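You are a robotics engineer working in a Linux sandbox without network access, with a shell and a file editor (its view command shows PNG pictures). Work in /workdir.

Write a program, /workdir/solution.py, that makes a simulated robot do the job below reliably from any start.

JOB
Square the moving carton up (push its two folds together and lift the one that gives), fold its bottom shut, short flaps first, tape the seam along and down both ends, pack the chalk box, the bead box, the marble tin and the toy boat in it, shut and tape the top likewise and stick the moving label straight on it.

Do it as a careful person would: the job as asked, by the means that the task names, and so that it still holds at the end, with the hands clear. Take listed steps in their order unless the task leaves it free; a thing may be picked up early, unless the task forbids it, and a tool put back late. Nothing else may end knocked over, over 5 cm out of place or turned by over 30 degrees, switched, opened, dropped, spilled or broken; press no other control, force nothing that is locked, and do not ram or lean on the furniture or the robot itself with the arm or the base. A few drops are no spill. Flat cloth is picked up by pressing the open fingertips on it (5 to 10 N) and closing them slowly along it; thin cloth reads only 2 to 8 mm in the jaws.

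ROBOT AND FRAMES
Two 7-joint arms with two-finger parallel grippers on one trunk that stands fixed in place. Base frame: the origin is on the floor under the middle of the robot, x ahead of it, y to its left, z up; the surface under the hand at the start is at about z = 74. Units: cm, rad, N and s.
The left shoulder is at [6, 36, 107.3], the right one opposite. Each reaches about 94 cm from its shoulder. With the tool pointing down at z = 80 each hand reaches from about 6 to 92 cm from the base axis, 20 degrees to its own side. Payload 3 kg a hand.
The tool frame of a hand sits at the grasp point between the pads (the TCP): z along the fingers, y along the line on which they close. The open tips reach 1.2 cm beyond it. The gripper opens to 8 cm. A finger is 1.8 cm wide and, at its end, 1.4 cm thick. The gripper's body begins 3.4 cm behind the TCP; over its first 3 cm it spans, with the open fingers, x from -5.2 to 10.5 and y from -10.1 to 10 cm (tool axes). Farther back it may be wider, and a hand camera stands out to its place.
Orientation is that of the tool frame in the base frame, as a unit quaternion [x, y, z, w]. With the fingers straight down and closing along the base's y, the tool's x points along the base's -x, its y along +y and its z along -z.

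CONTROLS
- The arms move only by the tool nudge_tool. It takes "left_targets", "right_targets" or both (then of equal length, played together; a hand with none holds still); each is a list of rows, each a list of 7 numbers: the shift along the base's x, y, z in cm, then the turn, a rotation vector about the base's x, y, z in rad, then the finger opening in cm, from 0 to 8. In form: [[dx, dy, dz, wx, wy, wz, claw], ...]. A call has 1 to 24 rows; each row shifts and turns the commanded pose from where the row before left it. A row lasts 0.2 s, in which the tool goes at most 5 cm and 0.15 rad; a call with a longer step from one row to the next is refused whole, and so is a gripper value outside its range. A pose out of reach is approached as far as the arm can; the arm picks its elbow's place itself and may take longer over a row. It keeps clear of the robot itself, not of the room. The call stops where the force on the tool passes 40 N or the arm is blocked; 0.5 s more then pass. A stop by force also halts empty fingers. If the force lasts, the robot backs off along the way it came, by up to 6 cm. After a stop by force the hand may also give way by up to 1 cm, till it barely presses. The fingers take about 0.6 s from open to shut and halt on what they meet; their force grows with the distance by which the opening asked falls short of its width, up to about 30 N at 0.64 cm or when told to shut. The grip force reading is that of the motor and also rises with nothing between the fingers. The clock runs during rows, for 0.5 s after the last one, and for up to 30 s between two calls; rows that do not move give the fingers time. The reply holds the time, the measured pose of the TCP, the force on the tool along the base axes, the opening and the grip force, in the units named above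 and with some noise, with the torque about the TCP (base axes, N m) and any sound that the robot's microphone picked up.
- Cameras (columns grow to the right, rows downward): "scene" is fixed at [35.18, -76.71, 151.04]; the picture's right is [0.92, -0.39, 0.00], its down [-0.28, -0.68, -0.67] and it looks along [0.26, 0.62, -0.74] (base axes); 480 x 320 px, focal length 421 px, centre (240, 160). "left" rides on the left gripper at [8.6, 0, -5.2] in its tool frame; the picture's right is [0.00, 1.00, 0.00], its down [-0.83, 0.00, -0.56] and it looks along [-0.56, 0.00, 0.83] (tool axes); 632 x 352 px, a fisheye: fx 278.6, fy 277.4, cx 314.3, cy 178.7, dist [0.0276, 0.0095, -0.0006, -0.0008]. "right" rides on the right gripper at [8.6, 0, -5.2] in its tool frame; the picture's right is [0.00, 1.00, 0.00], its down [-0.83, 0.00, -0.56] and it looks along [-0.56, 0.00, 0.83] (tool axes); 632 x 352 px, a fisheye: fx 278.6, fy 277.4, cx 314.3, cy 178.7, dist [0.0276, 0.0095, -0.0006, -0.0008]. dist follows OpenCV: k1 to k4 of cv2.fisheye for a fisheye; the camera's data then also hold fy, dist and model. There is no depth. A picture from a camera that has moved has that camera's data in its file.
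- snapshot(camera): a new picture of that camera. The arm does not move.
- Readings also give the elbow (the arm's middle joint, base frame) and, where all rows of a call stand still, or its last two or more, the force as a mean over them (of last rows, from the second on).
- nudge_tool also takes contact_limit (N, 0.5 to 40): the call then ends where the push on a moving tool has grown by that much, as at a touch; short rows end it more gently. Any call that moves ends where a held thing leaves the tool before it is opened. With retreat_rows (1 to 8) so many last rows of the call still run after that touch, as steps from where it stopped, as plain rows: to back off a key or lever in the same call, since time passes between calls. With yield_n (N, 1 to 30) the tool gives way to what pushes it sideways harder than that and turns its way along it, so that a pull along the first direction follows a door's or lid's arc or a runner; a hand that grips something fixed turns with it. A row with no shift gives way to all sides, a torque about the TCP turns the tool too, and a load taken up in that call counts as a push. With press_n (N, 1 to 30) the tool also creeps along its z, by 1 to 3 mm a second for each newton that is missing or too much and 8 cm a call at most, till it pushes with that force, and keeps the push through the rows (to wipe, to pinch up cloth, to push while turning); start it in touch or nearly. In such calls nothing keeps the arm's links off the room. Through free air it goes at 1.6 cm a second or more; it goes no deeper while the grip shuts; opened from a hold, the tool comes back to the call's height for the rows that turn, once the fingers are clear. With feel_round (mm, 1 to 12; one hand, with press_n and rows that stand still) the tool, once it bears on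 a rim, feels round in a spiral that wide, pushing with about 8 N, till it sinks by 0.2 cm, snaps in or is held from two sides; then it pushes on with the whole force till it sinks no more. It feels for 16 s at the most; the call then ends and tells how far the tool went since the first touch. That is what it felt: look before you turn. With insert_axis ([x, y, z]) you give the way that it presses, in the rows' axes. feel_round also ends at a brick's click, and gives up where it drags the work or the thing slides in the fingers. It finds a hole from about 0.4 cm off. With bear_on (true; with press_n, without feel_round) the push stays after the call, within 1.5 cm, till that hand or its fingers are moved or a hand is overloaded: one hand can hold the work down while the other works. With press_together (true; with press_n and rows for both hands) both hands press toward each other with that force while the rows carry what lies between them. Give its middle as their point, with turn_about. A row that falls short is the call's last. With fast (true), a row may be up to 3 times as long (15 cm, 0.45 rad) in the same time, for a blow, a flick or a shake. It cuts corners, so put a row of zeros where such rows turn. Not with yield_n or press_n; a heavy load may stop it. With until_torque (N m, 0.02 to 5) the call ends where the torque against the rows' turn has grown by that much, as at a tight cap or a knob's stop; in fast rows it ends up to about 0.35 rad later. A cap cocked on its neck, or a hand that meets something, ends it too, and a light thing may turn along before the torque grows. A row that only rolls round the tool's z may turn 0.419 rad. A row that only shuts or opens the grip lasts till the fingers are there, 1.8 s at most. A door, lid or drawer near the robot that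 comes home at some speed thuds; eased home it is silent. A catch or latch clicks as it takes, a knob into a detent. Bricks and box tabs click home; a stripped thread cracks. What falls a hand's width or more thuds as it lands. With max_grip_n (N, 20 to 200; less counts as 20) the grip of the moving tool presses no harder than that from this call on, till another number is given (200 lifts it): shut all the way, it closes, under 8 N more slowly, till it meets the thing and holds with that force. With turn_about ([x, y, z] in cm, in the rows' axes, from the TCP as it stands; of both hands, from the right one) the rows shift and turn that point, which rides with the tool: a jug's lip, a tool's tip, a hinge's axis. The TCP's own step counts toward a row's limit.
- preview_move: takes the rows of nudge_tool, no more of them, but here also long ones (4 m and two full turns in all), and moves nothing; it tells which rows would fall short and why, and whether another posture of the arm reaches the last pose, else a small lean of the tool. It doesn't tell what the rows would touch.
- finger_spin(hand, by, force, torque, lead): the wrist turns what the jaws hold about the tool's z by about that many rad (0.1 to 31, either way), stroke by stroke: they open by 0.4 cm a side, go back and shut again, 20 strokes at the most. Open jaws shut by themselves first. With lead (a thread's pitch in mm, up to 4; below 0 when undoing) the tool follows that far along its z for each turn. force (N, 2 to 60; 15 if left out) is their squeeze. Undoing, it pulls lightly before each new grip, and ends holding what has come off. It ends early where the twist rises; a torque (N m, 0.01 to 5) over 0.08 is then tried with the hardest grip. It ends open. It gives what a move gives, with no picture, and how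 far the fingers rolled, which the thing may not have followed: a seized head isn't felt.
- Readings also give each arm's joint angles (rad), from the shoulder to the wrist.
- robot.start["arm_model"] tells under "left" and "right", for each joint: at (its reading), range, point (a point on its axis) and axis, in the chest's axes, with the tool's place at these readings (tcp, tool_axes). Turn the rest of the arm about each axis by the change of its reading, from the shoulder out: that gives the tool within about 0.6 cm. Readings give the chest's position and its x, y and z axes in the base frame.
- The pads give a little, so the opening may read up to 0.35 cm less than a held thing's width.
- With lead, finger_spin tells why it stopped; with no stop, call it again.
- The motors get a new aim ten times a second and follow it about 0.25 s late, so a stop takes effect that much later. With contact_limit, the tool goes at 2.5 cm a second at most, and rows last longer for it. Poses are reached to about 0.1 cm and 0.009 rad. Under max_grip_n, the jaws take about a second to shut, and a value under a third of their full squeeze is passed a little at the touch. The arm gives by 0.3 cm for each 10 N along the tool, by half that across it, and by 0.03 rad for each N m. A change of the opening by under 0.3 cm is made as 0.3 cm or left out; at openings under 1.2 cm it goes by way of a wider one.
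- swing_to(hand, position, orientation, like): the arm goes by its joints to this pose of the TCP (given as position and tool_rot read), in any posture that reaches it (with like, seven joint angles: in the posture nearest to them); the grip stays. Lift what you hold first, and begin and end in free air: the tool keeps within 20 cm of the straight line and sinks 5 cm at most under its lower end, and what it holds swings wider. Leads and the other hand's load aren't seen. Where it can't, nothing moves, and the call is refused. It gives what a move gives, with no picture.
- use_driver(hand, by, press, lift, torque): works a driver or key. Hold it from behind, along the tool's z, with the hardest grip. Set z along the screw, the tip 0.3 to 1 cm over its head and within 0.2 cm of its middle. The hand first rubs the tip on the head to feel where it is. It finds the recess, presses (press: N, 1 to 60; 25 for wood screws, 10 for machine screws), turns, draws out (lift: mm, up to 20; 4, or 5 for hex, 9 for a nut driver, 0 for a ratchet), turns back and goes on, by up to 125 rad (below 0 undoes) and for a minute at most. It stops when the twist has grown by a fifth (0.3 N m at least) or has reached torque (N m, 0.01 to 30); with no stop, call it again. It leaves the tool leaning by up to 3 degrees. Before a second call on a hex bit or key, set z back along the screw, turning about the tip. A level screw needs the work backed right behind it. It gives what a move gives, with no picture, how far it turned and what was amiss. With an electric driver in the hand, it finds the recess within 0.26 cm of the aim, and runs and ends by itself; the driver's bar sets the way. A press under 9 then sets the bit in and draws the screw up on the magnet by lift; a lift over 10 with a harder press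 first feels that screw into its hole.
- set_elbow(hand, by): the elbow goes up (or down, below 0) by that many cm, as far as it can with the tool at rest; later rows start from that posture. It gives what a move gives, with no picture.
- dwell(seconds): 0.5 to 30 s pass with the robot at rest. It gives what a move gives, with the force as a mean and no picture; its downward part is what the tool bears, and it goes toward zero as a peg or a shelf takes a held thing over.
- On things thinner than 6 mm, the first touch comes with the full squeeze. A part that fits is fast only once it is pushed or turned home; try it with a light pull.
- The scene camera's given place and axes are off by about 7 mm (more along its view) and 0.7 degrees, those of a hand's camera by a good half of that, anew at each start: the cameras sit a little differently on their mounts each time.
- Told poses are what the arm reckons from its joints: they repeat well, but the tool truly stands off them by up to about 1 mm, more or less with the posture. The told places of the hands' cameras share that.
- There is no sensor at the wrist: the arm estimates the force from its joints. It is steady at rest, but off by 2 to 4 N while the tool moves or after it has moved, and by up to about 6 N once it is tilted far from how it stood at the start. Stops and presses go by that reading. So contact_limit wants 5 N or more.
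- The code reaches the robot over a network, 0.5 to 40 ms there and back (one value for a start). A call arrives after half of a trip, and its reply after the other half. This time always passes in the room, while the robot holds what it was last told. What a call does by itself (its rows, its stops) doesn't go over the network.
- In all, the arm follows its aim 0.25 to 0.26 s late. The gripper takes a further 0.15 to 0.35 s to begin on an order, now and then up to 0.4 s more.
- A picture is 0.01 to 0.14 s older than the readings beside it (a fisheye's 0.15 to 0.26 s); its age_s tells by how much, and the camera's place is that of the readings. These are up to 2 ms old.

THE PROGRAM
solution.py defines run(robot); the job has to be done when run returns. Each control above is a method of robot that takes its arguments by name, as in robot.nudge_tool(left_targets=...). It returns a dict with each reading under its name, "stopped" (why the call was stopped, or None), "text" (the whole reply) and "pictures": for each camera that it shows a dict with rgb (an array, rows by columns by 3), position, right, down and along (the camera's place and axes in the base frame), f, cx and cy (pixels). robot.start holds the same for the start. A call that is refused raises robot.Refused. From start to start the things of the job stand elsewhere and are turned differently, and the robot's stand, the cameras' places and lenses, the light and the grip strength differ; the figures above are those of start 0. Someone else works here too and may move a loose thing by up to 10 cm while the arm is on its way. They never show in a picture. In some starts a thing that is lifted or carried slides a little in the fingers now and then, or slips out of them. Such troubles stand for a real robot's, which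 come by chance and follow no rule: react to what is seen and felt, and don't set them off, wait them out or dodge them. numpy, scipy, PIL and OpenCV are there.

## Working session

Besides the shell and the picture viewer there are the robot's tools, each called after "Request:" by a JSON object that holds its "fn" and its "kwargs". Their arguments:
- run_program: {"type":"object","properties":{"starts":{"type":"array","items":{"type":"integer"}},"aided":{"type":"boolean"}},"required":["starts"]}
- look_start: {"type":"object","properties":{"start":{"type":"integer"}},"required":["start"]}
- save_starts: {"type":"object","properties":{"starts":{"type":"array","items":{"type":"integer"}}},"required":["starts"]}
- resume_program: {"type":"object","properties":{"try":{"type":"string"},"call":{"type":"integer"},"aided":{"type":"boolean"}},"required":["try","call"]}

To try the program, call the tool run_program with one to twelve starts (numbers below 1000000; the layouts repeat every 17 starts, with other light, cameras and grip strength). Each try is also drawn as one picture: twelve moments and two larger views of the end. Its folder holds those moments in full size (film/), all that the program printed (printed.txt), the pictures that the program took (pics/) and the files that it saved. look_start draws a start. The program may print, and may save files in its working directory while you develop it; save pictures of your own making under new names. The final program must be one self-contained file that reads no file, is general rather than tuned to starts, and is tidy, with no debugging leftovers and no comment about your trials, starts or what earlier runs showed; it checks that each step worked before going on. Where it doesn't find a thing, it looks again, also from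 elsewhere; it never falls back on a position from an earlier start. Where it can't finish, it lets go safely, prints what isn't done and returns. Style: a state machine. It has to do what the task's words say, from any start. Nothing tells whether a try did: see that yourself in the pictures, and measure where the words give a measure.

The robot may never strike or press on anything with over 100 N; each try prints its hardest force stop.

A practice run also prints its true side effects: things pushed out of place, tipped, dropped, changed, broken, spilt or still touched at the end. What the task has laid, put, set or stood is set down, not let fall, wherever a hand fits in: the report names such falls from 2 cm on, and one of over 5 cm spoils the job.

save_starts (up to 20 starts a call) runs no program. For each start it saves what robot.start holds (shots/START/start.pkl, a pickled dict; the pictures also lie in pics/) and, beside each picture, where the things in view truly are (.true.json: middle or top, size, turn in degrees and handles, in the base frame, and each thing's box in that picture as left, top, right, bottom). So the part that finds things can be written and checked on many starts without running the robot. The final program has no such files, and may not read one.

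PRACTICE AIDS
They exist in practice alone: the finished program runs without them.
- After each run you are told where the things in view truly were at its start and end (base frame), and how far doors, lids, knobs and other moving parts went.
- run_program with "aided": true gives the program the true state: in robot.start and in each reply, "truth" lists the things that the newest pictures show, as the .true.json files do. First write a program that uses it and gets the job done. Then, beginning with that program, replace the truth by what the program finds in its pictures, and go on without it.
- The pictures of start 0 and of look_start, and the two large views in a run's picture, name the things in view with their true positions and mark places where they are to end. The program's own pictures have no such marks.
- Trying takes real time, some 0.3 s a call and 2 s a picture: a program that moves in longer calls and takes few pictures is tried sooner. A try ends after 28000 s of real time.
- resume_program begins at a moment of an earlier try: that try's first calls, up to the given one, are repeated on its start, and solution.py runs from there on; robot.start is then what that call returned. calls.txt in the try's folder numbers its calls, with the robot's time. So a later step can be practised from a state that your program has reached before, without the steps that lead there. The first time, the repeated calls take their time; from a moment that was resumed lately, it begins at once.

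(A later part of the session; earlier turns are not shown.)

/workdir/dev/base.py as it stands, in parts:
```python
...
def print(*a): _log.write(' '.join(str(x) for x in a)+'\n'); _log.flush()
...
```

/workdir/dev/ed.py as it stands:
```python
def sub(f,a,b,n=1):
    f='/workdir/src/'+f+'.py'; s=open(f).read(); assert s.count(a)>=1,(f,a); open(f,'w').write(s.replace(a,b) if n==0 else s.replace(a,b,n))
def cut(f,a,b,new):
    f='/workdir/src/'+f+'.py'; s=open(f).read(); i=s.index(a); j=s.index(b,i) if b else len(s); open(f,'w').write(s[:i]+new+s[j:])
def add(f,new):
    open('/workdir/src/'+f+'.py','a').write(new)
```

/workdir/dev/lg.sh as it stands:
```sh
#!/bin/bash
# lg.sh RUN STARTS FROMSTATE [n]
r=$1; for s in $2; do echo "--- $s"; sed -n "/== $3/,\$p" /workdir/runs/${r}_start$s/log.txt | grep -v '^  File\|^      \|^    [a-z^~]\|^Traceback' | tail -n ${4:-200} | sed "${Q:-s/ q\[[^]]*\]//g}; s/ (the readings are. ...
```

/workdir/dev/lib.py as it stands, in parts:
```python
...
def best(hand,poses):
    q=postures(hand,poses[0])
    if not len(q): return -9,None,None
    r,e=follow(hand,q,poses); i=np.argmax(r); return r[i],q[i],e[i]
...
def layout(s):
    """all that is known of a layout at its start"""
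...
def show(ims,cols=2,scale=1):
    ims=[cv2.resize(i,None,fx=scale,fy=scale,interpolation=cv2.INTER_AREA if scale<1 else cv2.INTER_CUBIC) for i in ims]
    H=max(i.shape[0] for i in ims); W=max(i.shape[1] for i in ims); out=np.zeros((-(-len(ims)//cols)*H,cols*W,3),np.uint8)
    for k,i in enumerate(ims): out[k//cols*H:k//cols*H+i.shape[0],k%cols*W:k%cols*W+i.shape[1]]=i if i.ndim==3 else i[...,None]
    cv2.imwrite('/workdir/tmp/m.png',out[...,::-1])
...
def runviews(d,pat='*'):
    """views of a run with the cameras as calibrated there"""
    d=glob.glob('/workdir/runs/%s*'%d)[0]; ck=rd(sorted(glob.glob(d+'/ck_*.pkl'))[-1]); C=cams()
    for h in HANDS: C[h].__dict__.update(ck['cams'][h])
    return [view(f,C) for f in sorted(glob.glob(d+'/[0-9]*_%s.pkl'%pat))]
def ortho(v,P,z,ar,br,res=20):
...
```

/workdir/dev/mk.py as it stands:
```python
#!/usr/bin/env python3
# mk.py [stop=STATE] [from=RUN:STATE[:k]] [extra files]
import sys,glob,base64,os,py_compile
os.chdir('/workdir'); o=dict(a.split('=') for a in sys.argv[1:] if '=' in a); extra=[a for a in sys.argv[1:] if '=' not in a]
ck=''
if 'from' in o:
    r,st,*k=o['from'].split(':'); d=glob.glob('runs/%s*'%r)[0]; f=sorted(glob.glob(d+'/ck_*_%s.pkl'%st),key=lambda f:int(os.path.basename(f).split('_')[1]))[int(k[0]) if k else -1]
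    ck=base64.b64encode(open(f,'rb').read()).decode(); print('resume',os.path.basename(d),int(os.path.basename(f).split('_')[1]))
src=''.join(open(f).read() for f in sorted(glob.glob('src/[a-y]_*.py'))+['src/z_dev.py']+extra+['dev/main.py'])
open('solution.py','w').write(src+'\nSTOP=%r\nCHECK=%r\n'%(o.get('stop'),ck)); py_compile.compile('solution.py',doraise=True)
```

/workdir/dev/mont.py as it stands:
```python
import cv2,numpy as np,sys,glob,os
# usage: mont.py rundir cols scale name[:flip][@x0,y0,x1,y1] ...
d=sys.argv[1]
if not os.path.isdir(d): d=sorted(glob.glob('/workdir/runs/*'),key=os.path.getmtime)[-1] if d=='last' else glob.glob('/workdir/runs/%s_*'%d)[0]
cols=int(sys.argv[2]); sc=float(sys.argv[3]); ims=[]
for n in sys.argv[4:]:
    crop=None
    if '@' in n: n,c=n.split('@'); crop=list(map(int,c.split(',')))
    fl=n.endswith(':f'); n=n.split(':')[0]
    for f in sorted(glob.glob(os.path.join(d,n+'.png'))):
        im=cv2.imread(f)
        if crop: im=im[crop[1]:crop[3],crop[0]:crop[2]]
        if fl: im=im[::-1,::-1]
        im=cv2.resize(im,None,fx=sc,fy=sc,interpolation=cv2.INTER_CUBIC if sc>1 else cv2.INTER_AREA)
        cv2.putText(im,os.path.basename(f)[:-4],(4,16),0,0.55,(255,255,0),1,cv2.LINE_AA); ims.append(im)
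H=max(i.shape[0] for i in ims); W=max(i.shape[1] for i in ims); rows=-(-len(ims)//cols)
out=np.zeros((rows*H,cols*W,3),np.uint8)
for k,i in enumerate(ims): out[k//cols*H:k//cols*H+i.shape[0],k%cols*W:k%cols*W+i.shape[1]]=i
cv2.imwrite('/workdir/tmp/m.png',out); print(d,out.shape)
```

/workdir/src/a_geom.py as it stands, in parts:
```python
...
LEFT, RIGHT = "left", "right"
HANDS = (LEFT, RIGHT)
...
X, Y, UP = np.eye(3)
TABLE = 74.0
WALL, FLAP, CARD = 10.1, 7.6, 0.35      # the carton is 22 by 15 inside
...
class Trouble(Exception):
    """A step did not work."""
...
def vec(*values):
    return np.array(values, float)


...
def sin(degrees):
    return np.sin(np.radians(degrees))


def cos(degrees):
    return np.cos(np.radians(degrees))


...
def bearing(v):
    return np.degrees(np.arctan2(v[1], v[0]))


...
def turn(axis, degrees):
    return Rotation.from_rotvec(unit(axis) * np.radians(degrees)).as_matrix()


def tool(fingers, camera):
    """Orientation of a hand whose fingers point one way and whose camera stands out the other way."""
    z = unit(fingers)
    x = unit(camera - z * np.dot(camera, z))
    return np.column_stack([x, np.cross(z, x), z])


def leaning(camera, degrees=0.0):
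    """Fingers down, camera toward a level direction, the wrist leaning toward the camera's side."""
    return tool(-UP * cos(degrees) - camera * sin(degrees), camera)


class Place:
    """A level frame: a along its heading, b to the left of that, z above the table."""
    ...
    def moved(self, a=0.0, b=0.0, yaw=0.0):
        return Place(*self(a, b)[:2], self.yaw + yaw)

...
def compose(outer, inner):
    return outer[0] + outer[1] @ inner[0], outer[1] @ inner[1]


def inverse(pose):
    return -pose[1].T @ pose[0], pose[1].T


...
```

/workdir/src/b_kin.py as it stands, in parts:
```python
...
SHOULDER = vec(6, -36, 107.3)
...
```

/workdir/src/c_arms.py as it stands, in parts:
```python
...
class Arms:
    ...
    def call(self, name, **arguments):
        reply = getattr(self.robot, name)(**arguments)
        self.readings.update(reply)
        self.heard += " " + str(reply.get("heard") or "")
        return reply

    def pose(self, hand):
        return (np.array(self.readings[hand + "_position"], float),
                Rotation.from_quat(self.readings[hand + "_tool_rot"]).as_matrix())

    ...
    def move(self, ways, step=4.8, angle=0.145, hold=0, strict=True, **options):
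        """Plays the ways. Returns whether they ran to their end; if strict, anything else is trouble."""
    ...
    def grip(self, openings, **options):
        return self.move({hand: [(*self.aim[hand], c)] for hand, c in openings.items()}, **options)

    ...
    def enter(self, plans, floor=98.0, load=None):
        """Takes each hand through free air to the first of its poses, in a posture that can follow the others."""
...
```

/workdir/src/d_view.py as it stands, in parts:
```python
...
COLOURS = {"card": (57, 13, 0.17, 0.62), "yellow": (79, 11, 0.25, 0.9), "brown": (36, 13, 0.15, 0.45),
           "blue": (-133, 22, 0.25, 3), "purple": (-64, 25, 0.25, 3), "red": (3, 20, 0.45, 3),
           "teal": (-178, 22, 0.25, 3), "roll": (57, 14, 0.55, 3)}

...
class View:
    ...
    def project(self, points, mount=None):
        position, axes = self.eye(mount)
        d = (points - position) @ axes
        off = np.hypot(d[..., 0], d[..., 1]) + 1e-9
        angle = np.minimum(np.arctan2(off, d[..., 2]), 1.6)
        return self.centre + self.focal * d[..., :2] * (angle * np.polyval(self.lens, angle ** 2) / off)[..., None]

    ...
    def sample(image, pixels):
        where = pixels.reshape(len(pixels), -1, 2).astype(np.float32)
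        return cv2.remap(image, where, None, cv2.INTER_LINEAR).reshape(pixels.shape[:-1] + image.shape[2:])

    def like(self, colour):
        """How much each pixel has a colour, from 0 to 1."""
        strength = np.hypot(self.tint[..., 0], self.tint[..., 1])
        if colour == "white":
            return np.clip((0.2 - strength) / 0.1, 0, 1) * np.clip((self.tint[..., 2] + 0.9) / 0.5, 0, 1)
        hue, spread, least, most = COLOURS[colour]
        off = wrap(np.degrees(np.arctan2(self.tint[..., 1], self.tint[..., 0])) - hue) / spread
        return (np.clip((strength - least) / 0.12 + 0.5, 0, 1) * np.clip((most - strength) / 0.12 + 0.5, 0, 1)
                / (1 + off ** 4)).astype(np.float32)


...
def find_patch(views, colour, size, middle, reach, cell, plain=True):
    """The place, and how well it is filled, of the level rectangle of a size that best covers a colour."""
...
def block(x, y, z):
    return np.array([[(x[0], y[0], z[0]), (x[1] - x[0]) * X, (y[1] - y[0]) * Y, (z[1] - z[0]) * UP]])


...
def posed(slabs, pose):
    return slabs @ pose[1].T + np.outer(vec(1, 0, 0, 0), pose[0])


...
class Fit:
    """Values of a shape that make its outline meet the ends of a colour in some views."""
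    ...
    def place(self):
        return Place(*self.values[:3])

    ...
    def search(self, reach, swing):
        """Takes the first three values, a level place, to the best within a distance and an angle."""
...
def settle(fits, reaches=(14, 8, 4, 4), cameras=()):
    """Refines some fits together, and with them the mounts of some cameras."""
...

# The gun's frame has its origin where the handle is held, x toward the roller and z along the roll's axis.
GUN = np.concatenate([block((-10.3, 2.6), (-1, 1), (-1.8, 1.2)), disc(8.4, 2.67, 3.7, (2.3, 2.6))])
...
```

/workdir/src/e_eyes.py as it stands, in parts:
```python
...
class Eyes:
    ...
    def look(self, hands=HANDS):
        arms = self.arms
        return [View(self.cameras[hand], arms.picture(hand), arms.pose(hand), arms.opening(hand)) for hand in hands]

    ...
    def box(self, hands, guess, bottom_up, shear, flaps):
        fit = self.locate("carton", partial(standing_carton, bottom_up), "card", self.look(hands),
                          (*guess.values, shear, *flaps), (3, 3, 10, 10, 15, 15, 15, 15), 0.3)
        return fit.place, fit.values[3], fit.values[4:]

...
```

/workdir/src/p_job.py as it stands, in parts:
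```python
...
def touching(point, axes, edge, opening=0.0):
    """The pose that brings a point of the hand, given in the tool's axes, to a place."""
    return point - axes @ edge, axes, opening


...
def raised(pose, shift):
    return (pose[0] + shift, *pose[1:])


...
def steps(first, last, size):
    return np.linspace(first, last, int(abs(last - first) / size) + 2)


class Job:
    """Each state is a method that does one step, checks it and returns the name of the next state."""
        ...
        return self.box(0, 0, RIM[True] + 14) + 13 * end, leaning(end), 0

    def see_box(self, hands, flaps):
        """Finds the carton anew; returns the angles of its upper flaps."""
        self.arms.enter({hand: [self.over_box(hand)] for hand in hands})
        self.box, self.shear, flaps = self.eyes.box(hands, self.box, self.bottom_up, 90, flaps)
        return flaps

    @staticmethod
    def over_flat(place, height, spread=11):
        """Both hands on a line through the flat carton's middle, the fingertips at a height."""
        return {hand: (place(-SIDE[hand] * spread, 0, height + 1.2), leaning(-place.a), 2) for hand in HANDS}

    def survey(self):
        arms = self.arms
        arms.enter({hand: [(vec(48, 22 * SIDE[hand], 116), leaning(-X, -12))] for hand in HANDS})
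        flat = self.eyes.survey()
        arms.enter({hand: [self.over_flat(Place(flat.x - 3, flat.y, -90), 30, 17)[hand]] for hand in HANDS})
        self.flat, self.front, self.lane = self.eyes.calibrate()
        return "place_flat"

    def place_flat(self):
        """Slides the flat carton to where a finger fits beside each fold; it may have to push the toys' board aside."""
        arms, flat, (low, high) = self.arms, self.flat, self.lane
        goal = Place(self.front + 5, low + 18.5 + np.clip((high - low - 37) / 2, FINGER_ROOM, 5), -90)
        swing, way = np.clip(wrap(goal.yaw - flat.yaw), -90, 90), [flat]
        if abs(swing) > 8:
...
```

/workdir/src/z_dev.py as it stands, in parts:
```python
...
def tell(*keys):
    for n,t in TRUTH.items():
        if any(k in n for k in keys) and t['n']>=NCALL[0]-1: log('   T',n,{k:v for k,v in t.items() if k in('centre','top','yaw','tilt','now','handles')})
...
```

View /workdir/tmp/m.png

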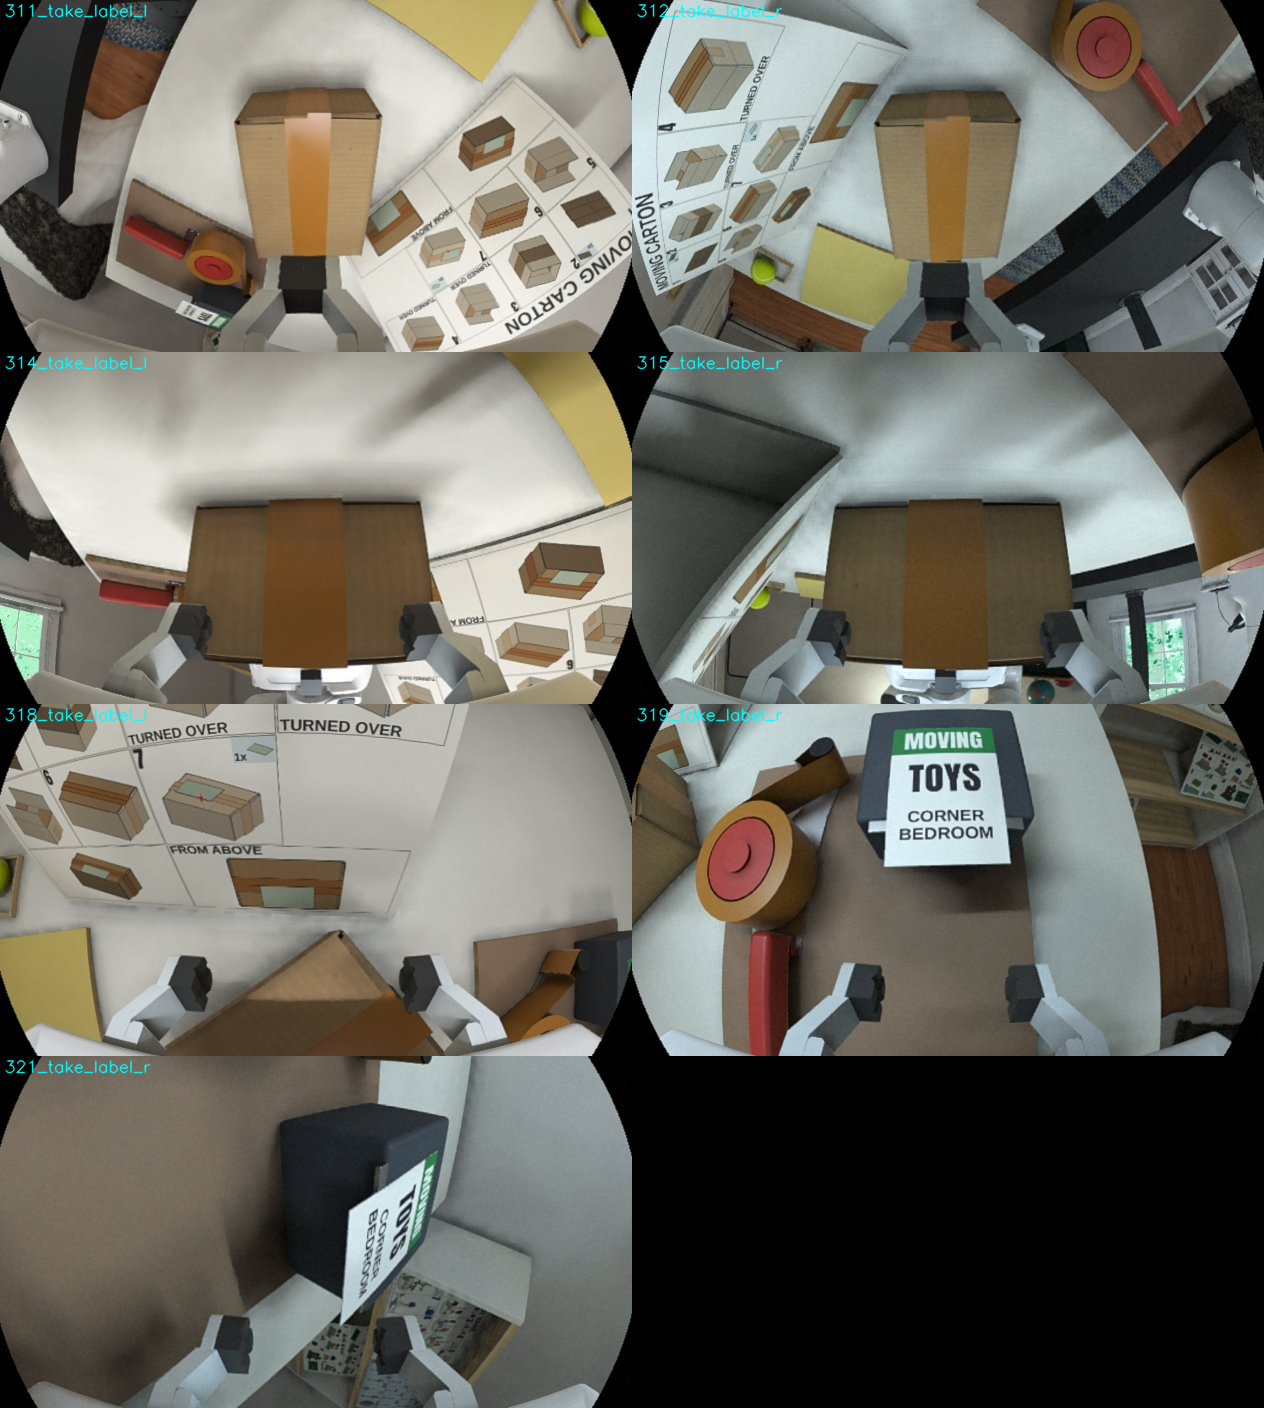

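```bash
cd /workdir; python3 - <<'E'
exec(open('/workdir/dev/lib.py').read())
np.set_printoptions(precision=2, suppress=True, linewidth=220)
vs=runviews('056_start7','take_label_r')+runviews('055_start7','return_gun_r')[-1:]
P=Place(59,-47.7,2)
for v in (vs[2],vs[-1]):
    for name,pt in (('green',(4.2,3.0)),('green',(4.9,0)),('white',(-5,0)),('white',(0,3.3)),('feeder',(0,5))):
        t=v.sample(v.tint,v.project(P(*pt,8.6)[None]))[0]; print(name,t,np.hypot(t[0],t[1]),bearing(t))
show([ortho(vs[2],P,8.6,(-8,10),(-8,8),30),ortho(vs[-1],P,8.6,(-8,10),(-8,8),30)],2)
for s in range(17):
    T=layout(s)
    if 'moving label' in T and 'small brown play board' in T:
        b=T['small brown play board']; l=T['moving label']; print(s,np.array(l['centre'])-b['centre'],l['yaw'],b['yaw'],l['centre'])
E
```

```text
green [-0.81  0.44 -0.49] 0.92355955 151.79837
green [-0.06  0.01  0.07] 0.062274683 168.00432
white [-0.01 -0.03  0.07] 0.03515631 -109.139175
white [-0.01 -0.04  0.09] 0.03690863 -104.10452
feeder [-0.1  -0.12 -0.96] 0.16026042 -129.95763
green [-0.74  0.4  -0.55] 0.84580964 151.41254
green [-0.17  0.07 -0.16] 0.17763731 158.40288
white [-0.02 -0.03  0.02] 0.038249485 -123.85747
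white [-0.02 -0.04  0.04] 0.041643977 -112.39839
feeder [-0.09 -0.13 -1.07] 0.15912707 -122.37204
0 [ 6.8 -7.9  8.1] -91.0 -91.0 [68.9, -52.4, 82.6]
2 [ 7.5 -7.4  8.1] -87.0 -87.0 [63.1, -44.9, 82.6]
3 [ 6.7 -8.   8.1] -92.0 -92.0 [70.0, -37.1, 82.6]
4 [ 7.4 -7.4  8.1] -87.0 -87.0 [66.0, -41.4, 82.6]
5 [ 6.8 -7.9  8.1] -91.0 -91.0 [63.4, -58.9, 82.6]
7 [ 7.2 -7.6  8.1] -88.0 -88.0 [59.0, -47.7, 82.6]
8 [ 7.  -7.8  8.1] -90.0 -90.0 [79.0, -59.8, 82.6]
12 [ 7.3 -7.6  8.1] -88.0 -88.0 [70.0, -49.1, 82.6]
14 [ 6.4 -8.3  8.1] -94.0 -94.0 [70.8, -53.3, 82.6]
16 [ 7.  -7.8  8.1] -90.0 -90.0 [69.0, -36.6, 82.6]
```

View /workdir/tmp/m.png

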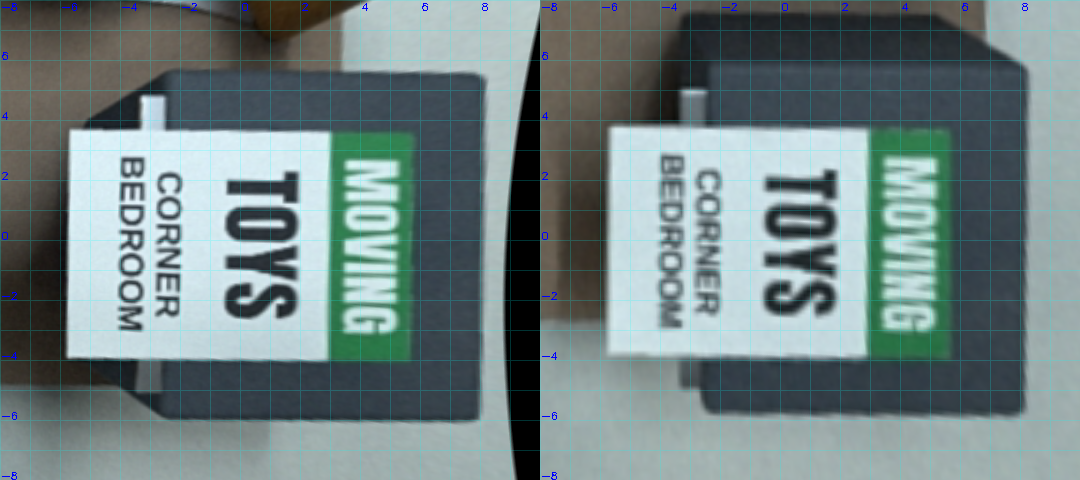

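```bash
cd /workdir; python3 - <<'E'
exec(open('dev/ed.py').read())
sub('d_view','''"roll": (57, 14, 0.55, 3)}''','''"green": (151, 18, 0.4, 3), "roll": (57, 14, 0.55, 3)}''')
sub('d_view','''        hue, spread, least, most = COLOURS[colour]
''','''        if colour == "label":
            return np.minimum(1, self.like("white") + self.like("green"))
        hue, spread, least, most = COLOURS[colour]
''')
sub('d_view','''# The gun's frame''','''LABEL, FEEDER = block((-5.7, 5.7), (-3.8, 3.8), (-0.02, 0)), 8.6    # the label's green band is toward its x

# The gun's frame''')
add('e_eyes','''
    @staticmethod
    def label(views, around, height):
        """The place of the label that lies flat at a height, and how well its outline shows."""
        band, filled = find_patch(views, "green", (2.8, 7.6), around(0, 0, height), 20, 0.3, False)
        if filled < 0.15:
            raise Trouble("the label is not in view")
        fit = max((settle([Fit(partial(level, LABEL, height), "label", views, way.moved(a=-4.3).values, (3, 3, 20), 0.4)
                          .search(0.8, 10)]) for way in (band, band.moved(yaw=180))), key=lambda fit: fit.agreement)
        return fit.place, fit.agreement
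''')
E
python3 - <<'E'
exec(open('/workdir/dev/lib.py').read())
np.set_printoptions(precision=2, suppress=True, linewidth=220)
vs=runviews('056_start7','take_label_r')+runviews('055_start7','return_gun_r')[-1:]
for v in (vs[2],vs[3],vs[-1]):
    p,a=Eyes.label([v],Place(59,-47,0),FEEDER); print(np.array(p.values),a)
def pinch(P,a,z,pitch,side):
    axes=turn(P.b,pitch)@tool(P.a,side*P.b)
    return P(a,0,z)-1.2*axes[:,2],axes
for s in range(17):
    T=layout(s)
    if 'small brown play board' not in T: continue
    b=T['small brown play board']; front=b['centre'][0]-17.5
    L=Place(b['centre'][0]+7,b['centre'][1]-7.8,0)
    x,y=max(front+8,58),-4; W=Place(x,y,bearing(vec(x,y,0)-SHOULDER)+95-(x-55)*.15)
    out=[]
    for side in (1,-1):
        out.append(best(RIGHT,[pinch(L,-12,12,35,side),pinch(L,-4,8.6,35,side),pinch(L,1,18,55,side)])[0])
        for W2 in (W.moved(b=3.3),W.moved(b=3.3,yaw=180)):
            out.append(best(RIGHT,[pinch(W2,-4,22,55,side),pinch(W2,-4,13,40,side),pinch(W2,-9,13,40,side)])[0])
    print(s,np.array(L.values),np.array(W.values),np.array(out))
E
```

```text
[ 59.   -47.87   1.36] 0.8653846153846154Traceback (most recent call last):
  File "<stdin>", line 5, in <module>
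  File "<string>", line 835, in label
Trouble: the label is not in view
```

```bash
cd /workdir; python3 - <<'E'
exec(open('/workdir/dev/lib.py').read())
np.set_printoptions(precision=2, suppress=True, linewidth=220)
vs=runviews('056_start7','take_label_r')+runviews('055_start7','return_gun_r')[-1:]
for v in (vs[2],vs[-1]):
    p,a=Eyes.label([v],Place(59,-47,0),FEEDER); print(np.array(p.values),a)
def pinch(P,a,z,pitch,side):
    axes=turn(P.b,pitch)@tool(P.a,side*P.b)
    return P(a,0,z)-1.2*axes[:,2],axes
for s in range(17):
    T=layout(s)
    if 'small brown play board' not in T: continue
    b=T['small brown play board']; front=b['centre'][0]-17.5
    L=Place(b['centre'][0]+7,b['centre'][1]-7.8,0)
    x,y=max(front+8,58),-4; W=Place(x,y,bearing(vec(x,y,0)-SHOULDER)+95-(x-55)*.15)
    out=[]
    for side in (1,-1):
        out.append(best(RIGHT,[pinch(L,-12,12,35,side),pinch(L,-4,8.6,35,side),pinch(L,1,18,55,side)])[0])
        for W2 in (W.moved(b=3.3),W.moved(b=3.3,yaw=180)):
            out.append(best(RIGHT,[pinch(W2,-4,22,55,side),pinch(W2,-4,13,40,side),pinch(W2,-9,13,40,side)])[0])
    print(s,np.array(L.values),np.array(W.values),np.array(out))
E
```

```text
[ 59.   -47.87   1.36] 0.8653846153846154
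[ 59.02 -47.76   1.56] 0.8076923076923077
0 [ 69.1 -52.3   0. ] [ 58.    -4.   126.16] [0.3  0.65 0.46 0.22 0.39 0.45]
2 [ 62.6 -45.3   0. ] [ 58.    -4.   126.16] [0.13 0.65 0.46 0.1  0.39 0.45]
3 [ 70.3 -36.9   0. ] [ 58.    -4.   126.16] [0.03 0.65 0.46 0.11 0.39 0.45]
4 [ 65.6 -41.8   0. ] [ 58.    -4.   126.16] [0.08 0.65 0.46 0.09 0.39 0.45]
5 [ 63.6 -58.8   0. ] [ 58.    -4.   126.16] [0.4  0.65 0.46 0.29 0.39 0.45]
7 [ 58.8 -47.9   0. ] [ 58.    -4.   126.16] [0.17 0.65 0.46 0.11 0.39 0.45]
8 [ 79.  -59.8   0. ] [ 62.5  -4.  123.4] [0.51 0.65 0.39 0.38 0.37 0.45]
12 [ 69.7 -49.3   0. ] [ 58.    -4.   126.16] [0.25 0.65 0.46 0.2  0.39 0.45]
14 [ 71.4 -52.8   0. ] [ 58.    -4.   126.16] [0.32 0.65 0.46 0.25 0.39 0.45]
16 [ 69.  -36.6   0. ] [ 58.    -4.   126.16] [0.05 0.65 0.46 0.09 0.39 0.45]
```

```bash
cd /workdir; python3 - <<'E'
exec(open('/workdir/dev/lib.py').read())
np.set_printoptions(precision=2, suppress=True, linewidth=220)
def pinch(P,a,z,pitch,side):
    axes=turn(P.b,pitch)@tool(P.a,side*P.b)
    return P(a,0,z)-1.2*axes[:,2],axes
for x,y in [(69,-52),(62.6,-45),(70,-37),(65.6,-42),(63.6,-59),(59,-48),(79,-60),(59,-37),(83,-40)]:
    L=Place(x,y,0); out=[]
    for side in (1,-1):
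        for pitch in (35,45,55):
            r,q,e=best(RIGHT,[pinch(L,-8,10,pitch,side),pinch(L,-4,8.6,pitch,side),pinch(L,1,18,55,side)]); out.append(r)
            if pitch==45 and side==1: qq=q
    print(x,y,np.array(out),qq)
E
```

```text
69 -52 [0.3  0.44 0.46 0.22 0.51 0.74] [ 0.63  0.56 -0.87  2.29  2.31  0.56 -0.62]
62.6 -45 [0.12 0.27 0.3  0.09 0.37 0.57] [ 1.04  0.51 -1.11  2.53  2.51  0.57 -0.69]
70 -37 [0.03 0.24 0.34 0.1  0.41 0.73] [ 0.94  0.57 -0.85  2.27  2.62  0.35 -0.66]
65.6 -42 [0.09 0.27 0.31 0.09 0.38 0.63] [ 0.99  0.51 -0.99  2.43  2.56  0.48 -0.69]
63.6 -59 [0.42 0.49 0.46 0.28 0.55 0.7 ] [ 0.63  0.61 -1.06  2.4   2.21  0.77 -0.62]
59 -48 [0.17 0.26 0.28 0.12 0.38 0.51] [ 1.1   0.53 -1.24  2.64  2.46  0.67 -0.69]
79 -60 [0.54 0.63 0.56 0.38 0.56 0.65] [ 0.3   0.76 -0.7   1.9   2.05  0.56 -0.37]
59 -37 [-9.    0.24  0.3  -9.    0.28  0.43] [-1.67  0.89  1.29  2.67 -2.62  0.62 -2.93]
83 -40 [0.22 0.5  0.52 0.26 0.64 0.74] [ 0.39  0.71 -0.39  1.79  2.31  0.16 -0.51]
```

```bash
cd /workdir; python3 - <<'E'
exec(open('dev/ed.py').read())
add('p_job','''
    @staticmethod
    def nipping(place, a, z, pitch, opening=0.0):
        """The right hand's pose with one finger over and one under the label, their tips at a place."""
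        return touching(place(a, 0, z), turn(place.b, pitch) @ tool(place.a, -place.b), vec(0, 0, 1.2), opening)

    def take_label(self):
        """Nips the end that stands out from the feeder, and peels the label off."""
        arms, brown = self.arms, self.eyes.boards["brown"]
        guess = Place(brown.x + 7, brown.y - 8, 0)
        arms.enter({RIGHT: [(guess(-8, 0, FEEDER + 9), leaning(X, -35), 4)]})
        label, agreement = self.eyes.label(self.eyes.look([RIGHT]), guess, FEEDER)
        if agreement < 0.6:
            raise Trouble("the label does not lie on its feeder")
        near = [self.nipping(label, a, FEEDER + z, 48, 3.6) for a, z in ((-11, 7), (-8, 0), (-4, 0))]
        peel = [self.nipping(label, -4 + 0.45 * s, FEEDER + 0.83 * s, 48 + s) for s in (0, 2, 6, 11, 16)]
        arms.enter({RIGHT: near + peel}, TABLE + FEEDER + 4)
        arms.move({RIGHT: near[1:]}, step=1.5, hold=1)
        arms.grip({RIGHT: 0}, hold=2)
        self.eyes.look([RIGHT])
        arms.move({RIGHT: peel[1:]}, step=0.6)
        self.eyes.look([RIGHT])
        return "stick_label"
''')
E
cat > dev/x_peek.py <<'E'
def stick_label(self):
    arms=self.arms; box=self.box; top=self.rim+CARD; spot=box.moved(b=3.3)
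    tell('label'); arms.call('snapshot',camera='scene'); tell('label')
    arms.enter({LEFT:[(spot(8,0,top+14),leaning(box.a,25),0)],RIGHT:[self.nipping(spot,-4,top+14,48),self.nipping(spot,-4,top+2,48)]},TABLE+top+10)
    self.eyes.look(); tell('label')
    arms.move({RIGHT:[self.nipping(spot,-4,top+12,30)]}); self.eyes.look(); tell('label')
Job.stick_label=stick_label
E
python3 dev/mk.py from=055_start7:take_label dev/x_peek.py
```

```text
resume 055_start7 309
```

Request:
{"fn": "resume_program", "kwargs": {"try": "055_start7", "call": 309, "aided": true}}

```text
start 7: the program ran to its end; ended at 581 s after 16 calls; force stops 0; side effects: moving label is still touched; picture: runs/057_start7/film.png
truly, at the start (base frame, cm): moving carton middle [47.8, 3.0, 74.2], turned -80.0 degrees; chalk box middle [63.7, 28.8, 76.4], turned 96.0 degrees; moving carton inside top [43.4, 2.3, 81.8], turned -80.0 degrees; bead box middle [51.7, 48.1, 76.8], turned 96.0 degrees; marble tin middle [53.7, 38.1, 76.8], turned 9.0 degrees; toy boat middle [61.4, 44.2, 77.0], turned 95.0 degrees; moving label middle [59.0, -47.7, 82.6], turned -88.0 degrees; small yellow play board middle [52.6, 36.6, 74.5], turned 9.0 degrees; moving carton back top flap middle [59.1, -10.2, 75.1], turned to 0.0 degrees (shut 90.0, open 0.0); moving carton leaflet middle [82.3, 5.7, 87.3], turned -92.0 degrees; moving carton back wall middle [50.4, -11.7, 75.1], turned to 178.0 degrees (shut 90.0, open 0.0); red tape gun middle [51.4, -31.6, 78.0], turned 2.0 degrees; moving carton left wall middle [47.2, 6.5, 74.8], turned to 2.0 degrees (shut 90.0, open 0.0); moving carton left bottom flap middle [38.9, 5.0, 74.8], turned to 0.0 degrees (shut 90.0, open 0.0); moving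 carton left top flap middle [55.6, 7.9, 74.8], turned to 0.0 degrees (shut 90.0, open 0.0); moving carton front top flap middle [56.6, 4.5, 74.2], turned to 0.0 degrees (shut 90.0, open 0.0)
truly, at the end (base frame, cm): moving carton middle [64.0, 0.7, 79.2], turned -54.0 degrees; moving label middle [55.9, -7.0, 93.9], turned 36.0 degrees; moving carton back top flap middle [55.0, -6.6, 84.3], turned to 90.2 degrees (shut 90.0, open 0.0); moving carton right top flap middle [62.2, -10.1, 83.9], turned to 90.0 degrees (shut 90.0, open 0.0); moving carton left top flap middle [53.7, 1.9, 83.9], turned to 90.0 degrees (shut 90.0, open 0.0); moving carton front top flap middle [60.9, -1.6, 84.3], turned to 90.3 degrees (shut 90.0, open 0.0); moving carton back wall middle [52.0, -8.8, 79.2], turned to 92.2 degrees (shut 90.0, open 0.0); moving carton right wall middle [64.6, -13.1, 79.2], turned to 87.8 degrees (shut 90.0, open 0.0); moving carton left wall middle [51.3, 4.9, 79.2], turned to 87.8 degrees (shut 90.0, open 0.0); red tape gun middle [51.4, -31.7, 78.0], turned 1.0 degrees; moving carton leaflet middle [82.4, 5.7, 87.3], turned -92.0 degrees; small brown play board middle [51.8, -40.1, 74.5], turned -88.0 degrees; label feeder middle [61.7, -47.6, 78.8], turned -88.0 degrees; small yellow play board middle [52.6, 37.0, 74.5], turned 9.0 degrees
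truly, parts that move: moving carton back top flap turns from 90 (shut) to 0 (open) degrees: 0 at the start, 0 to 90.2 on the way, 90.2 at the end; moving carton back wall turns from 90 (shut) to 0 (open) degrees: 178 at the start, 92.2 to 178 on the way, 92.2 at the end; moving carton left wall turns from 90 (shut) to 0 (open) degrees: 2 at the start, 2 to 87.8 on the way, 87.8 at the end; moving carton left bottom flap turns from 90 (shut) to 0 (open) degrees: 0 at the start, 0 to 0 on the way, 0 at the end; moving carton left top flap turns from 90 (shut) to 0 (open) degrees: 0 at the start, 0 to 90 on the way, 90 at the end; moving carton front top flap turns from 90 (shut) to 0 (open) degrees: 0 at the start, 0 to 90.3 on the way, 90.3 at the end; moving carton right top flap turns from 90 (shut) to 0 (open) degrees: 90 at the start, 90 to 90 on the way, 90 at the end; moving carton right wall turns from 90 (shut) to 0 (open) degrees: 87.8 at the start, 87.8 to 87.8 on the way, 87.8 at the end
```

```bash
cd /workdir; dev/lg.sh 057 7 take_label; python3 dev/mont.py runs/057_start7 2 1 '31[4-9]*label*' '32*label*'
```

```text
--- 7
== take_label 309 559s
#310 560s R[50.7 -48.0 91.5] F[-2.3 -2.4 -1.4] o4.0 
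   fit [59.2 -48.0 1.4] 0.87
   fit [66.7 -47.8 181.2] 0.44
#312 564s sw R[47.4 -48.3 90.5] F[-1.3 -1.3 -2.1] o4.0 
#313 567s R[54.4 -48.0 83.5] F[-1.9 -2.8 -2.3] o3.6 
#314 568s R[54.4 -48.0 84.3] F[0.2 -2.4 17.2] o0.5 
#316 574s R[60.6 -47.9 94.6] F[-2.4 -1.0 -2.4] o0.0 
#317 575s R[61.9 -47.8 97.0] F[-3.2 -1.7 -3.0] o0.0 
== stick_label 318 575s
   T moving label {'centre': [63.8, -47.6, 92.2], 'yaw': -89.0, 'tilt': 70}
   T label feeder {'centre': [61.7, -47.6, 78.8], 'yaw': -88.0, 'tilt': 0}
   T moving label {'centre': [63.8, -47.6, 92.2], 'yaw': -89.0, 'tilt': 70}
   T label feeder {'centre': [61.7, -47.6, 78.8], 'yaw': -88.0, 'tilt': 0}
#320 580s L[50.7 0.4 98.5] F[-0.3 -2.2 1.5] o0.0 R[58.1 -9.9 99.5] F[2.9 -1.5 -0.8] o0.0 
   T moving label {'centre': [56.3, -7.6, 95.2], 'yaw': 36.0, 'tilt': 58}
   T label feeder {'centre': [61.7, -47.6, 78.8], 'yaw': -88.0, 'tilt': 0}
#323 581s R[58.3 -10.1 97.3] F[3.7 -0.4 -2.0] o0.0 
   T moving label {'centre': [55.9, -7.0, 93.9], 'yaw': 36.0, 'tilt': 43}
   T label feeder {'centre': [61.7, -47.6, 78.8], 'yaw': -88.0, 'tilt': 0}
runs/057_start7 (1056, 1264, 3)
```

View /workdir/tmp/m.png

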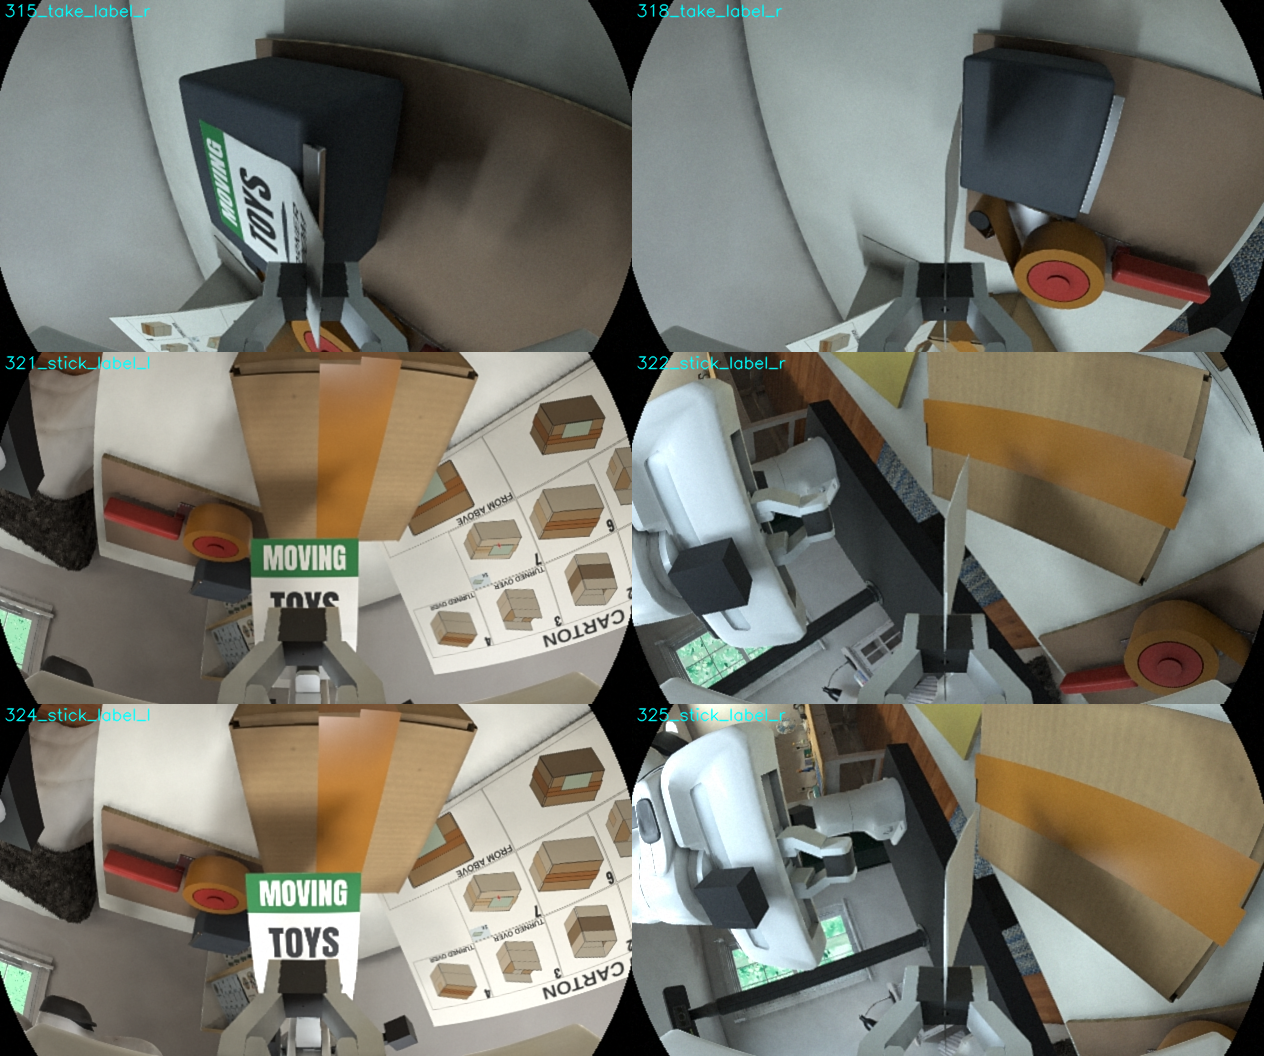

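```bash
cd /workdir; python3 - <<'E'
exec(open('dev/ed.py').read())
sub('d_view','''LABEL, FEEDER = block((-5.7, 5.7), (-3.8, 3.8), (-0.02, 0)), 8.6    # the label's green band is toward its x
''','''# The label has its green band toward x. The fingertips hold it at NIP, which is its origin while it is held.
LABEL, FEEDER, NIP = block((-5.7, 5.7), (-3.8, 3.8), (-0.02, 0)), 8.6, -3.9
BAND = block((2.85 - NIP, 5.7 - NIP), (-3.8, 3.8), (-0.02, 0))
LABEL_GRIP = -1.2 * X, tool(X, -Y)
''')
add('e_eyes','''
    def label_in_hand(self):
        """The label's pose in the right hand's axes."""
        def held(along, aside, twist):
            return compose(inverse(LABEL_GRIP), (vec(along, aside, 0), turn(UP, twist)))

        hand = self.arms.pose(RIGHT)
        fit = Fit(lambda *slip: posed(posed(BAND, (0 * X, turn(Y, slip[3]))), compose(hand, held(*slip[:3]))), "green",
                  self.look([LEFT]), (0, 0, 0, 9), (1, 2, 15, 4), 0.25)
        if settle([fit], (40, 20, 8, 4)).agreement < 0.5:
            raise Trouble("the label is not seen in the hand")
        return held(*fit.values[:3])
''')
cut('p_job','''    @staticmethod
    def nipping''',None,'''    def nipping(self, place, a, z, pitch, opening=0.0):
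        """The right hand's pose with one finger over and one under the label, their tips at a place."""
        return (*compose((place(a, 0, z), turn(UP, place.yaw) @ turn(Y, pitch)), inverse(self.held)), opening)

    def take_label(self):
        """Nips the end that stands out from the feeder, and peels the label off."""
        arms, brown, self.held = self.arms, self.eyes.boards["brown"], inverse(LABEL_GRIP)
        guess = Place(brown.x + 7, brown.y - 8, 0)
        arms.enter({RIGHT: [(guess(-8, 0, FEEDER + 9), leaning(X, -35), 4)]})
        label, agreement = self.eyes.label(self.eyes.look([RIGHT]), guess, FEEDER)
        if agreement < 0.6:
            raise Trouble("the label does not lie on its feeder")
        near = [self.nipping(label, NIP - back, FEEDER + z, 46, 4) for back, z in ((7, 7), (4, 0.8), (0, 0.8))]
        peel = [self.nipping(label, NIP + 0.45 * s, FEEDER + 0.8 + 0.83 * s, 46 + s) for s in (2, 6, 11, 16)]
        arms.enter({RIGHT: near + peel}, TABLE + FEEDER + 4)
        arms.move({RIGHT: near[1:]}, step=1.5, hold=1)
        arms.grip({RIGHT: 0}, hold=2)
        arms.move({RIGHT: peel}, step=0.6)
        return "stick_label"

    def dabbing(self, spot, a, height, lean=0.0, opening=3.6):
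        return touching(spot(a, 0, self.rim + CARD + height), leaning(spot.a, lean), vec(0.9 * (lean > 0), 0, 1.2), opening)

    def stick_label(self):
        """Lays the free end on a long flap; the left hand holds it there while the right one slides out."""
        arms, top = self.arms, self.rim + CARD
        arms.move({RIGHT: [raised(arms.aim[RIGHT], 6 * UP)]})
        self.see_box([LEFT], (90, 90, 90, 90))
        spot = self.box.moved(b=3.4)

        def laying(slope, height=0.0, back=0.0, opening=0):
            length = np.interp(slope, [10, 50], [9.3, 9.55])
            return self.nipping(spot, 5.7 - length * cos(slope) - back, top + length * sin(slope) + height,
                                np.interp(slope, [10, 50], [47, 41]), opening)

        arms.enter({LEFT: [self.dabbing(spot, 12, 11, 20), self.dabbing(spot, 4, 0, 33)],
                    RIGHT: [laying(50, 9), laying(50), laying(11), laying(11, 8, 8)]}, TABLE + top + 14)
        arms.move({RIGHT: [laying(50, 3)]}, step=3, hold=3)
        self.held = self.eyes.label_in_hand()
        arms.move({RIGHT: [laying(50, 1.5), *map(laying, steps(50, 11, 8))]}, step=0.6)
        self.eyes.look()
        arms.move({LEFT: [self.dabbing(spot, 6, 3, 33), self.dabbing(spot, 4, 1, 33)]}, step=2)
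        arms.move({LEFT: [self.dabbing(spot, 4, -0.35, 33)]}, step=0.25, hold=2)
        self.eyes.look()
        arms.grip({RIGHT: 1.3}, hold=2)
        self.eyes.look()
        arms.move({RIGHT: [laying(11, 0, 3.5, 1.3)[:2], laying(11, 2, 5.5, 1.3)[:2]]}, step=0.3)
        self.eyes.look()
        arms.move({RIGHT: [laying(11, 14, 12, 1.3)], LEFT: [self.dabbing(spot, 4, 2, 33)]}, step=2)
        return "press_label"

    def press_label(self):
        arms, spot = self.arms, self.box.moved(b=3.4)
        self.eyes.look()
        arms.move({LEFT: [self.dabbing(spot, 4.7, 2)]})
        for a in np.linspace(4.7, -4.7, 7):
            arms.move({LEFT: [self.dabbing(spot, a, height) for height in (1, 0.6, 0.3, 0, -0.3, -0.3)]}, hold=1)
            arms.move({LEFT: [self.dabbing(spot, a, 1)]})
        arms.move({LEFT: [self.dabbing(spot, -4, 8)]})
        self.see_box(HANDS, (90, 90, 90, 90))
        self.eyes.label(self.eyes.look([LEFT]), spot, self.rim + CARD)
        return None
''')
add('z_dev','''def _look(self,*a,_o=Eyes.look):
    r=_o(self,*a)
    if 'label' in STATE[0]: tell('moving label')
    return r
Eyes.look=_look
''')
E
python3 dev/mk.py from=055_start7:take_label
```

```text
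resume 055_start7 309
```

Request:
{"fn": "resume_program", "kwargs": {"try": "055_start7", "call": 309, "aided": true}}

```text
start 7: the program ran to its end; ended at 629 s after 50 calls; force stops 0; side effects: none; picture: runs/058_start7/film.png
truly, at the start (base frame, cm): moving carton middle [47.8, 3.0, 74.2], turned -80.0 degrees; chalk box middle [63.7, 28.8, 76.4], turned 96.0 degrees; moving carton inside top [43.4, 2.3, 81.8], turned -80.0 degrees; bead box middle [51.7, 48.1, 76.8], turned 96.0 degrees; marble tin middle [53.7, 38.1, 76.8], turned 9.0 degrees; toy boat middle [61.4, 44.2, 77.0], turned 95.0 degrees; moving label middle [59.0, -47.7, 82.6], turned -88.0 degrees; small yellow play board middle [52.6, 36.6, 74.5], turned 9.0 degrees; moving carton back top flap middle [59.1, -10.2, 75.1], turned to 0.0 degrees (shut 90.0, open 0.0); moving carton leaflet middle [82.3, 5.7, 87.3], turned -92.0 degrees; moving carton back wall middle [50.4, -11.7, 75.1], turned to 178.0 degrees (shut 90.0, open 0.0); red tape gun middle [51.4, -31.6, 78.0], turned 2.0 degrees; moving carton left wall middle [47.2, 6.5, 74.8], turned to 2.0 degrees (shut 90.0, open 0.0); moving carton left bottom flap middle [38.9, 5.0, 74.8], turned to 0.0 degrees (shut 90.0, open 0.0); moving carton left top flap middle [55.6, 7.9, 74.8], turned to 0.0 degrees (shut 90.0, open 0.0); moving carton front top flap middle [56.6, 4.5, 74.2], turned to 0.0 degrees (shut 90.0, open 0.0)
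truly, at the end (base frame, cm): moving carton middle [64.0, 0.7, 79.2], turned -54.0 degrees; moving label middle [55.3, -6.3, 84.5], turned 36.0 degrees; moving carton left top flap middle [53.7, 1.9, 83.9], turned to 89.9 degrees (shut 90.0, open 0.0); moving carton right top flap middle [62.2, -10.1, 83.9], turned to 89.9 degrees (shut 90.0, open 0.0); moving carton front top flap middle [60.9, -1.6, 84.3], turned to 90.2 degrees (shut 90.0, open 0.0); moving carton back top flap middle [55.0, -6.6, 84.3], turned to 90.2 degrees (shut 90.0, open 0.0); moving carton left wall middle [51.3, 4.9, 79.2], turned to 87.8 degrees (shut 90.0, open 0.0); moving carton right wall middle [64.6, -13.1, 79.2], turned to 87.8 degrees (shut 90.0, open 0.0); moving carton back wall middle [51.9, -8.9, 79.2], turned to 92.2 degrees (shut 90.0, open 0.0); red tape gun middle [51.5, -31.7, 78.0], turned 1.0 degrees; moving carton leaflet middle [82.4, 5.7, 87.3], turned -92.0 degrees; small brown play board middle [52.0, -40.1, 74.5], turned -88.0 degrees; label feeder middle [61.8, -47.6, 78.8], turned -88.0 degrees; small yellow play board middle [52.6, 37.0, 74.5], turned 9.0 degrees
truly, parts that move: moving carton back top flap turns from 90 (shut) to 0 (open) degrees: 0 at the start, 0 to 90.2 on the way, 90.2 at the end; moving carton back wall turns from 90 (shut) to 0 (open) degrees: 178 at the start, 92.2 to 178 on the way, 92.2 at the end; moving carton left wall turns from 90 (shut) to 0 (open) degrees: 2 at the start, 2 to 87.8 on the way, 87.8 at the end; moving carton left bottom flap turns from 90 (shut) to 0 (open) degrees: 0 at the start, 0 to 0 on the way, 0 at the end; moving carton left top flap turns from 90 (shut) to 0 (open) degrees: 0 at the start, 0 to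 90 on the way, 89.9 at the end; moving carton front top flap turns from 90 (shut) to 0 (open) degrees: 0 at the start, 0 to 90.3 on the way, 90.2 at the end; moving carton right top flap turns from 90 (shut) to 0 (open) degrees: 90 at the start, 89.9 to 90 on the way, 89.9 at the end; moving carton right wall turns from 90 (shut) to 0 (open) degrees: 87.8 at the start, 87.8 to 87.8 on the way, 87.8 at the end
```

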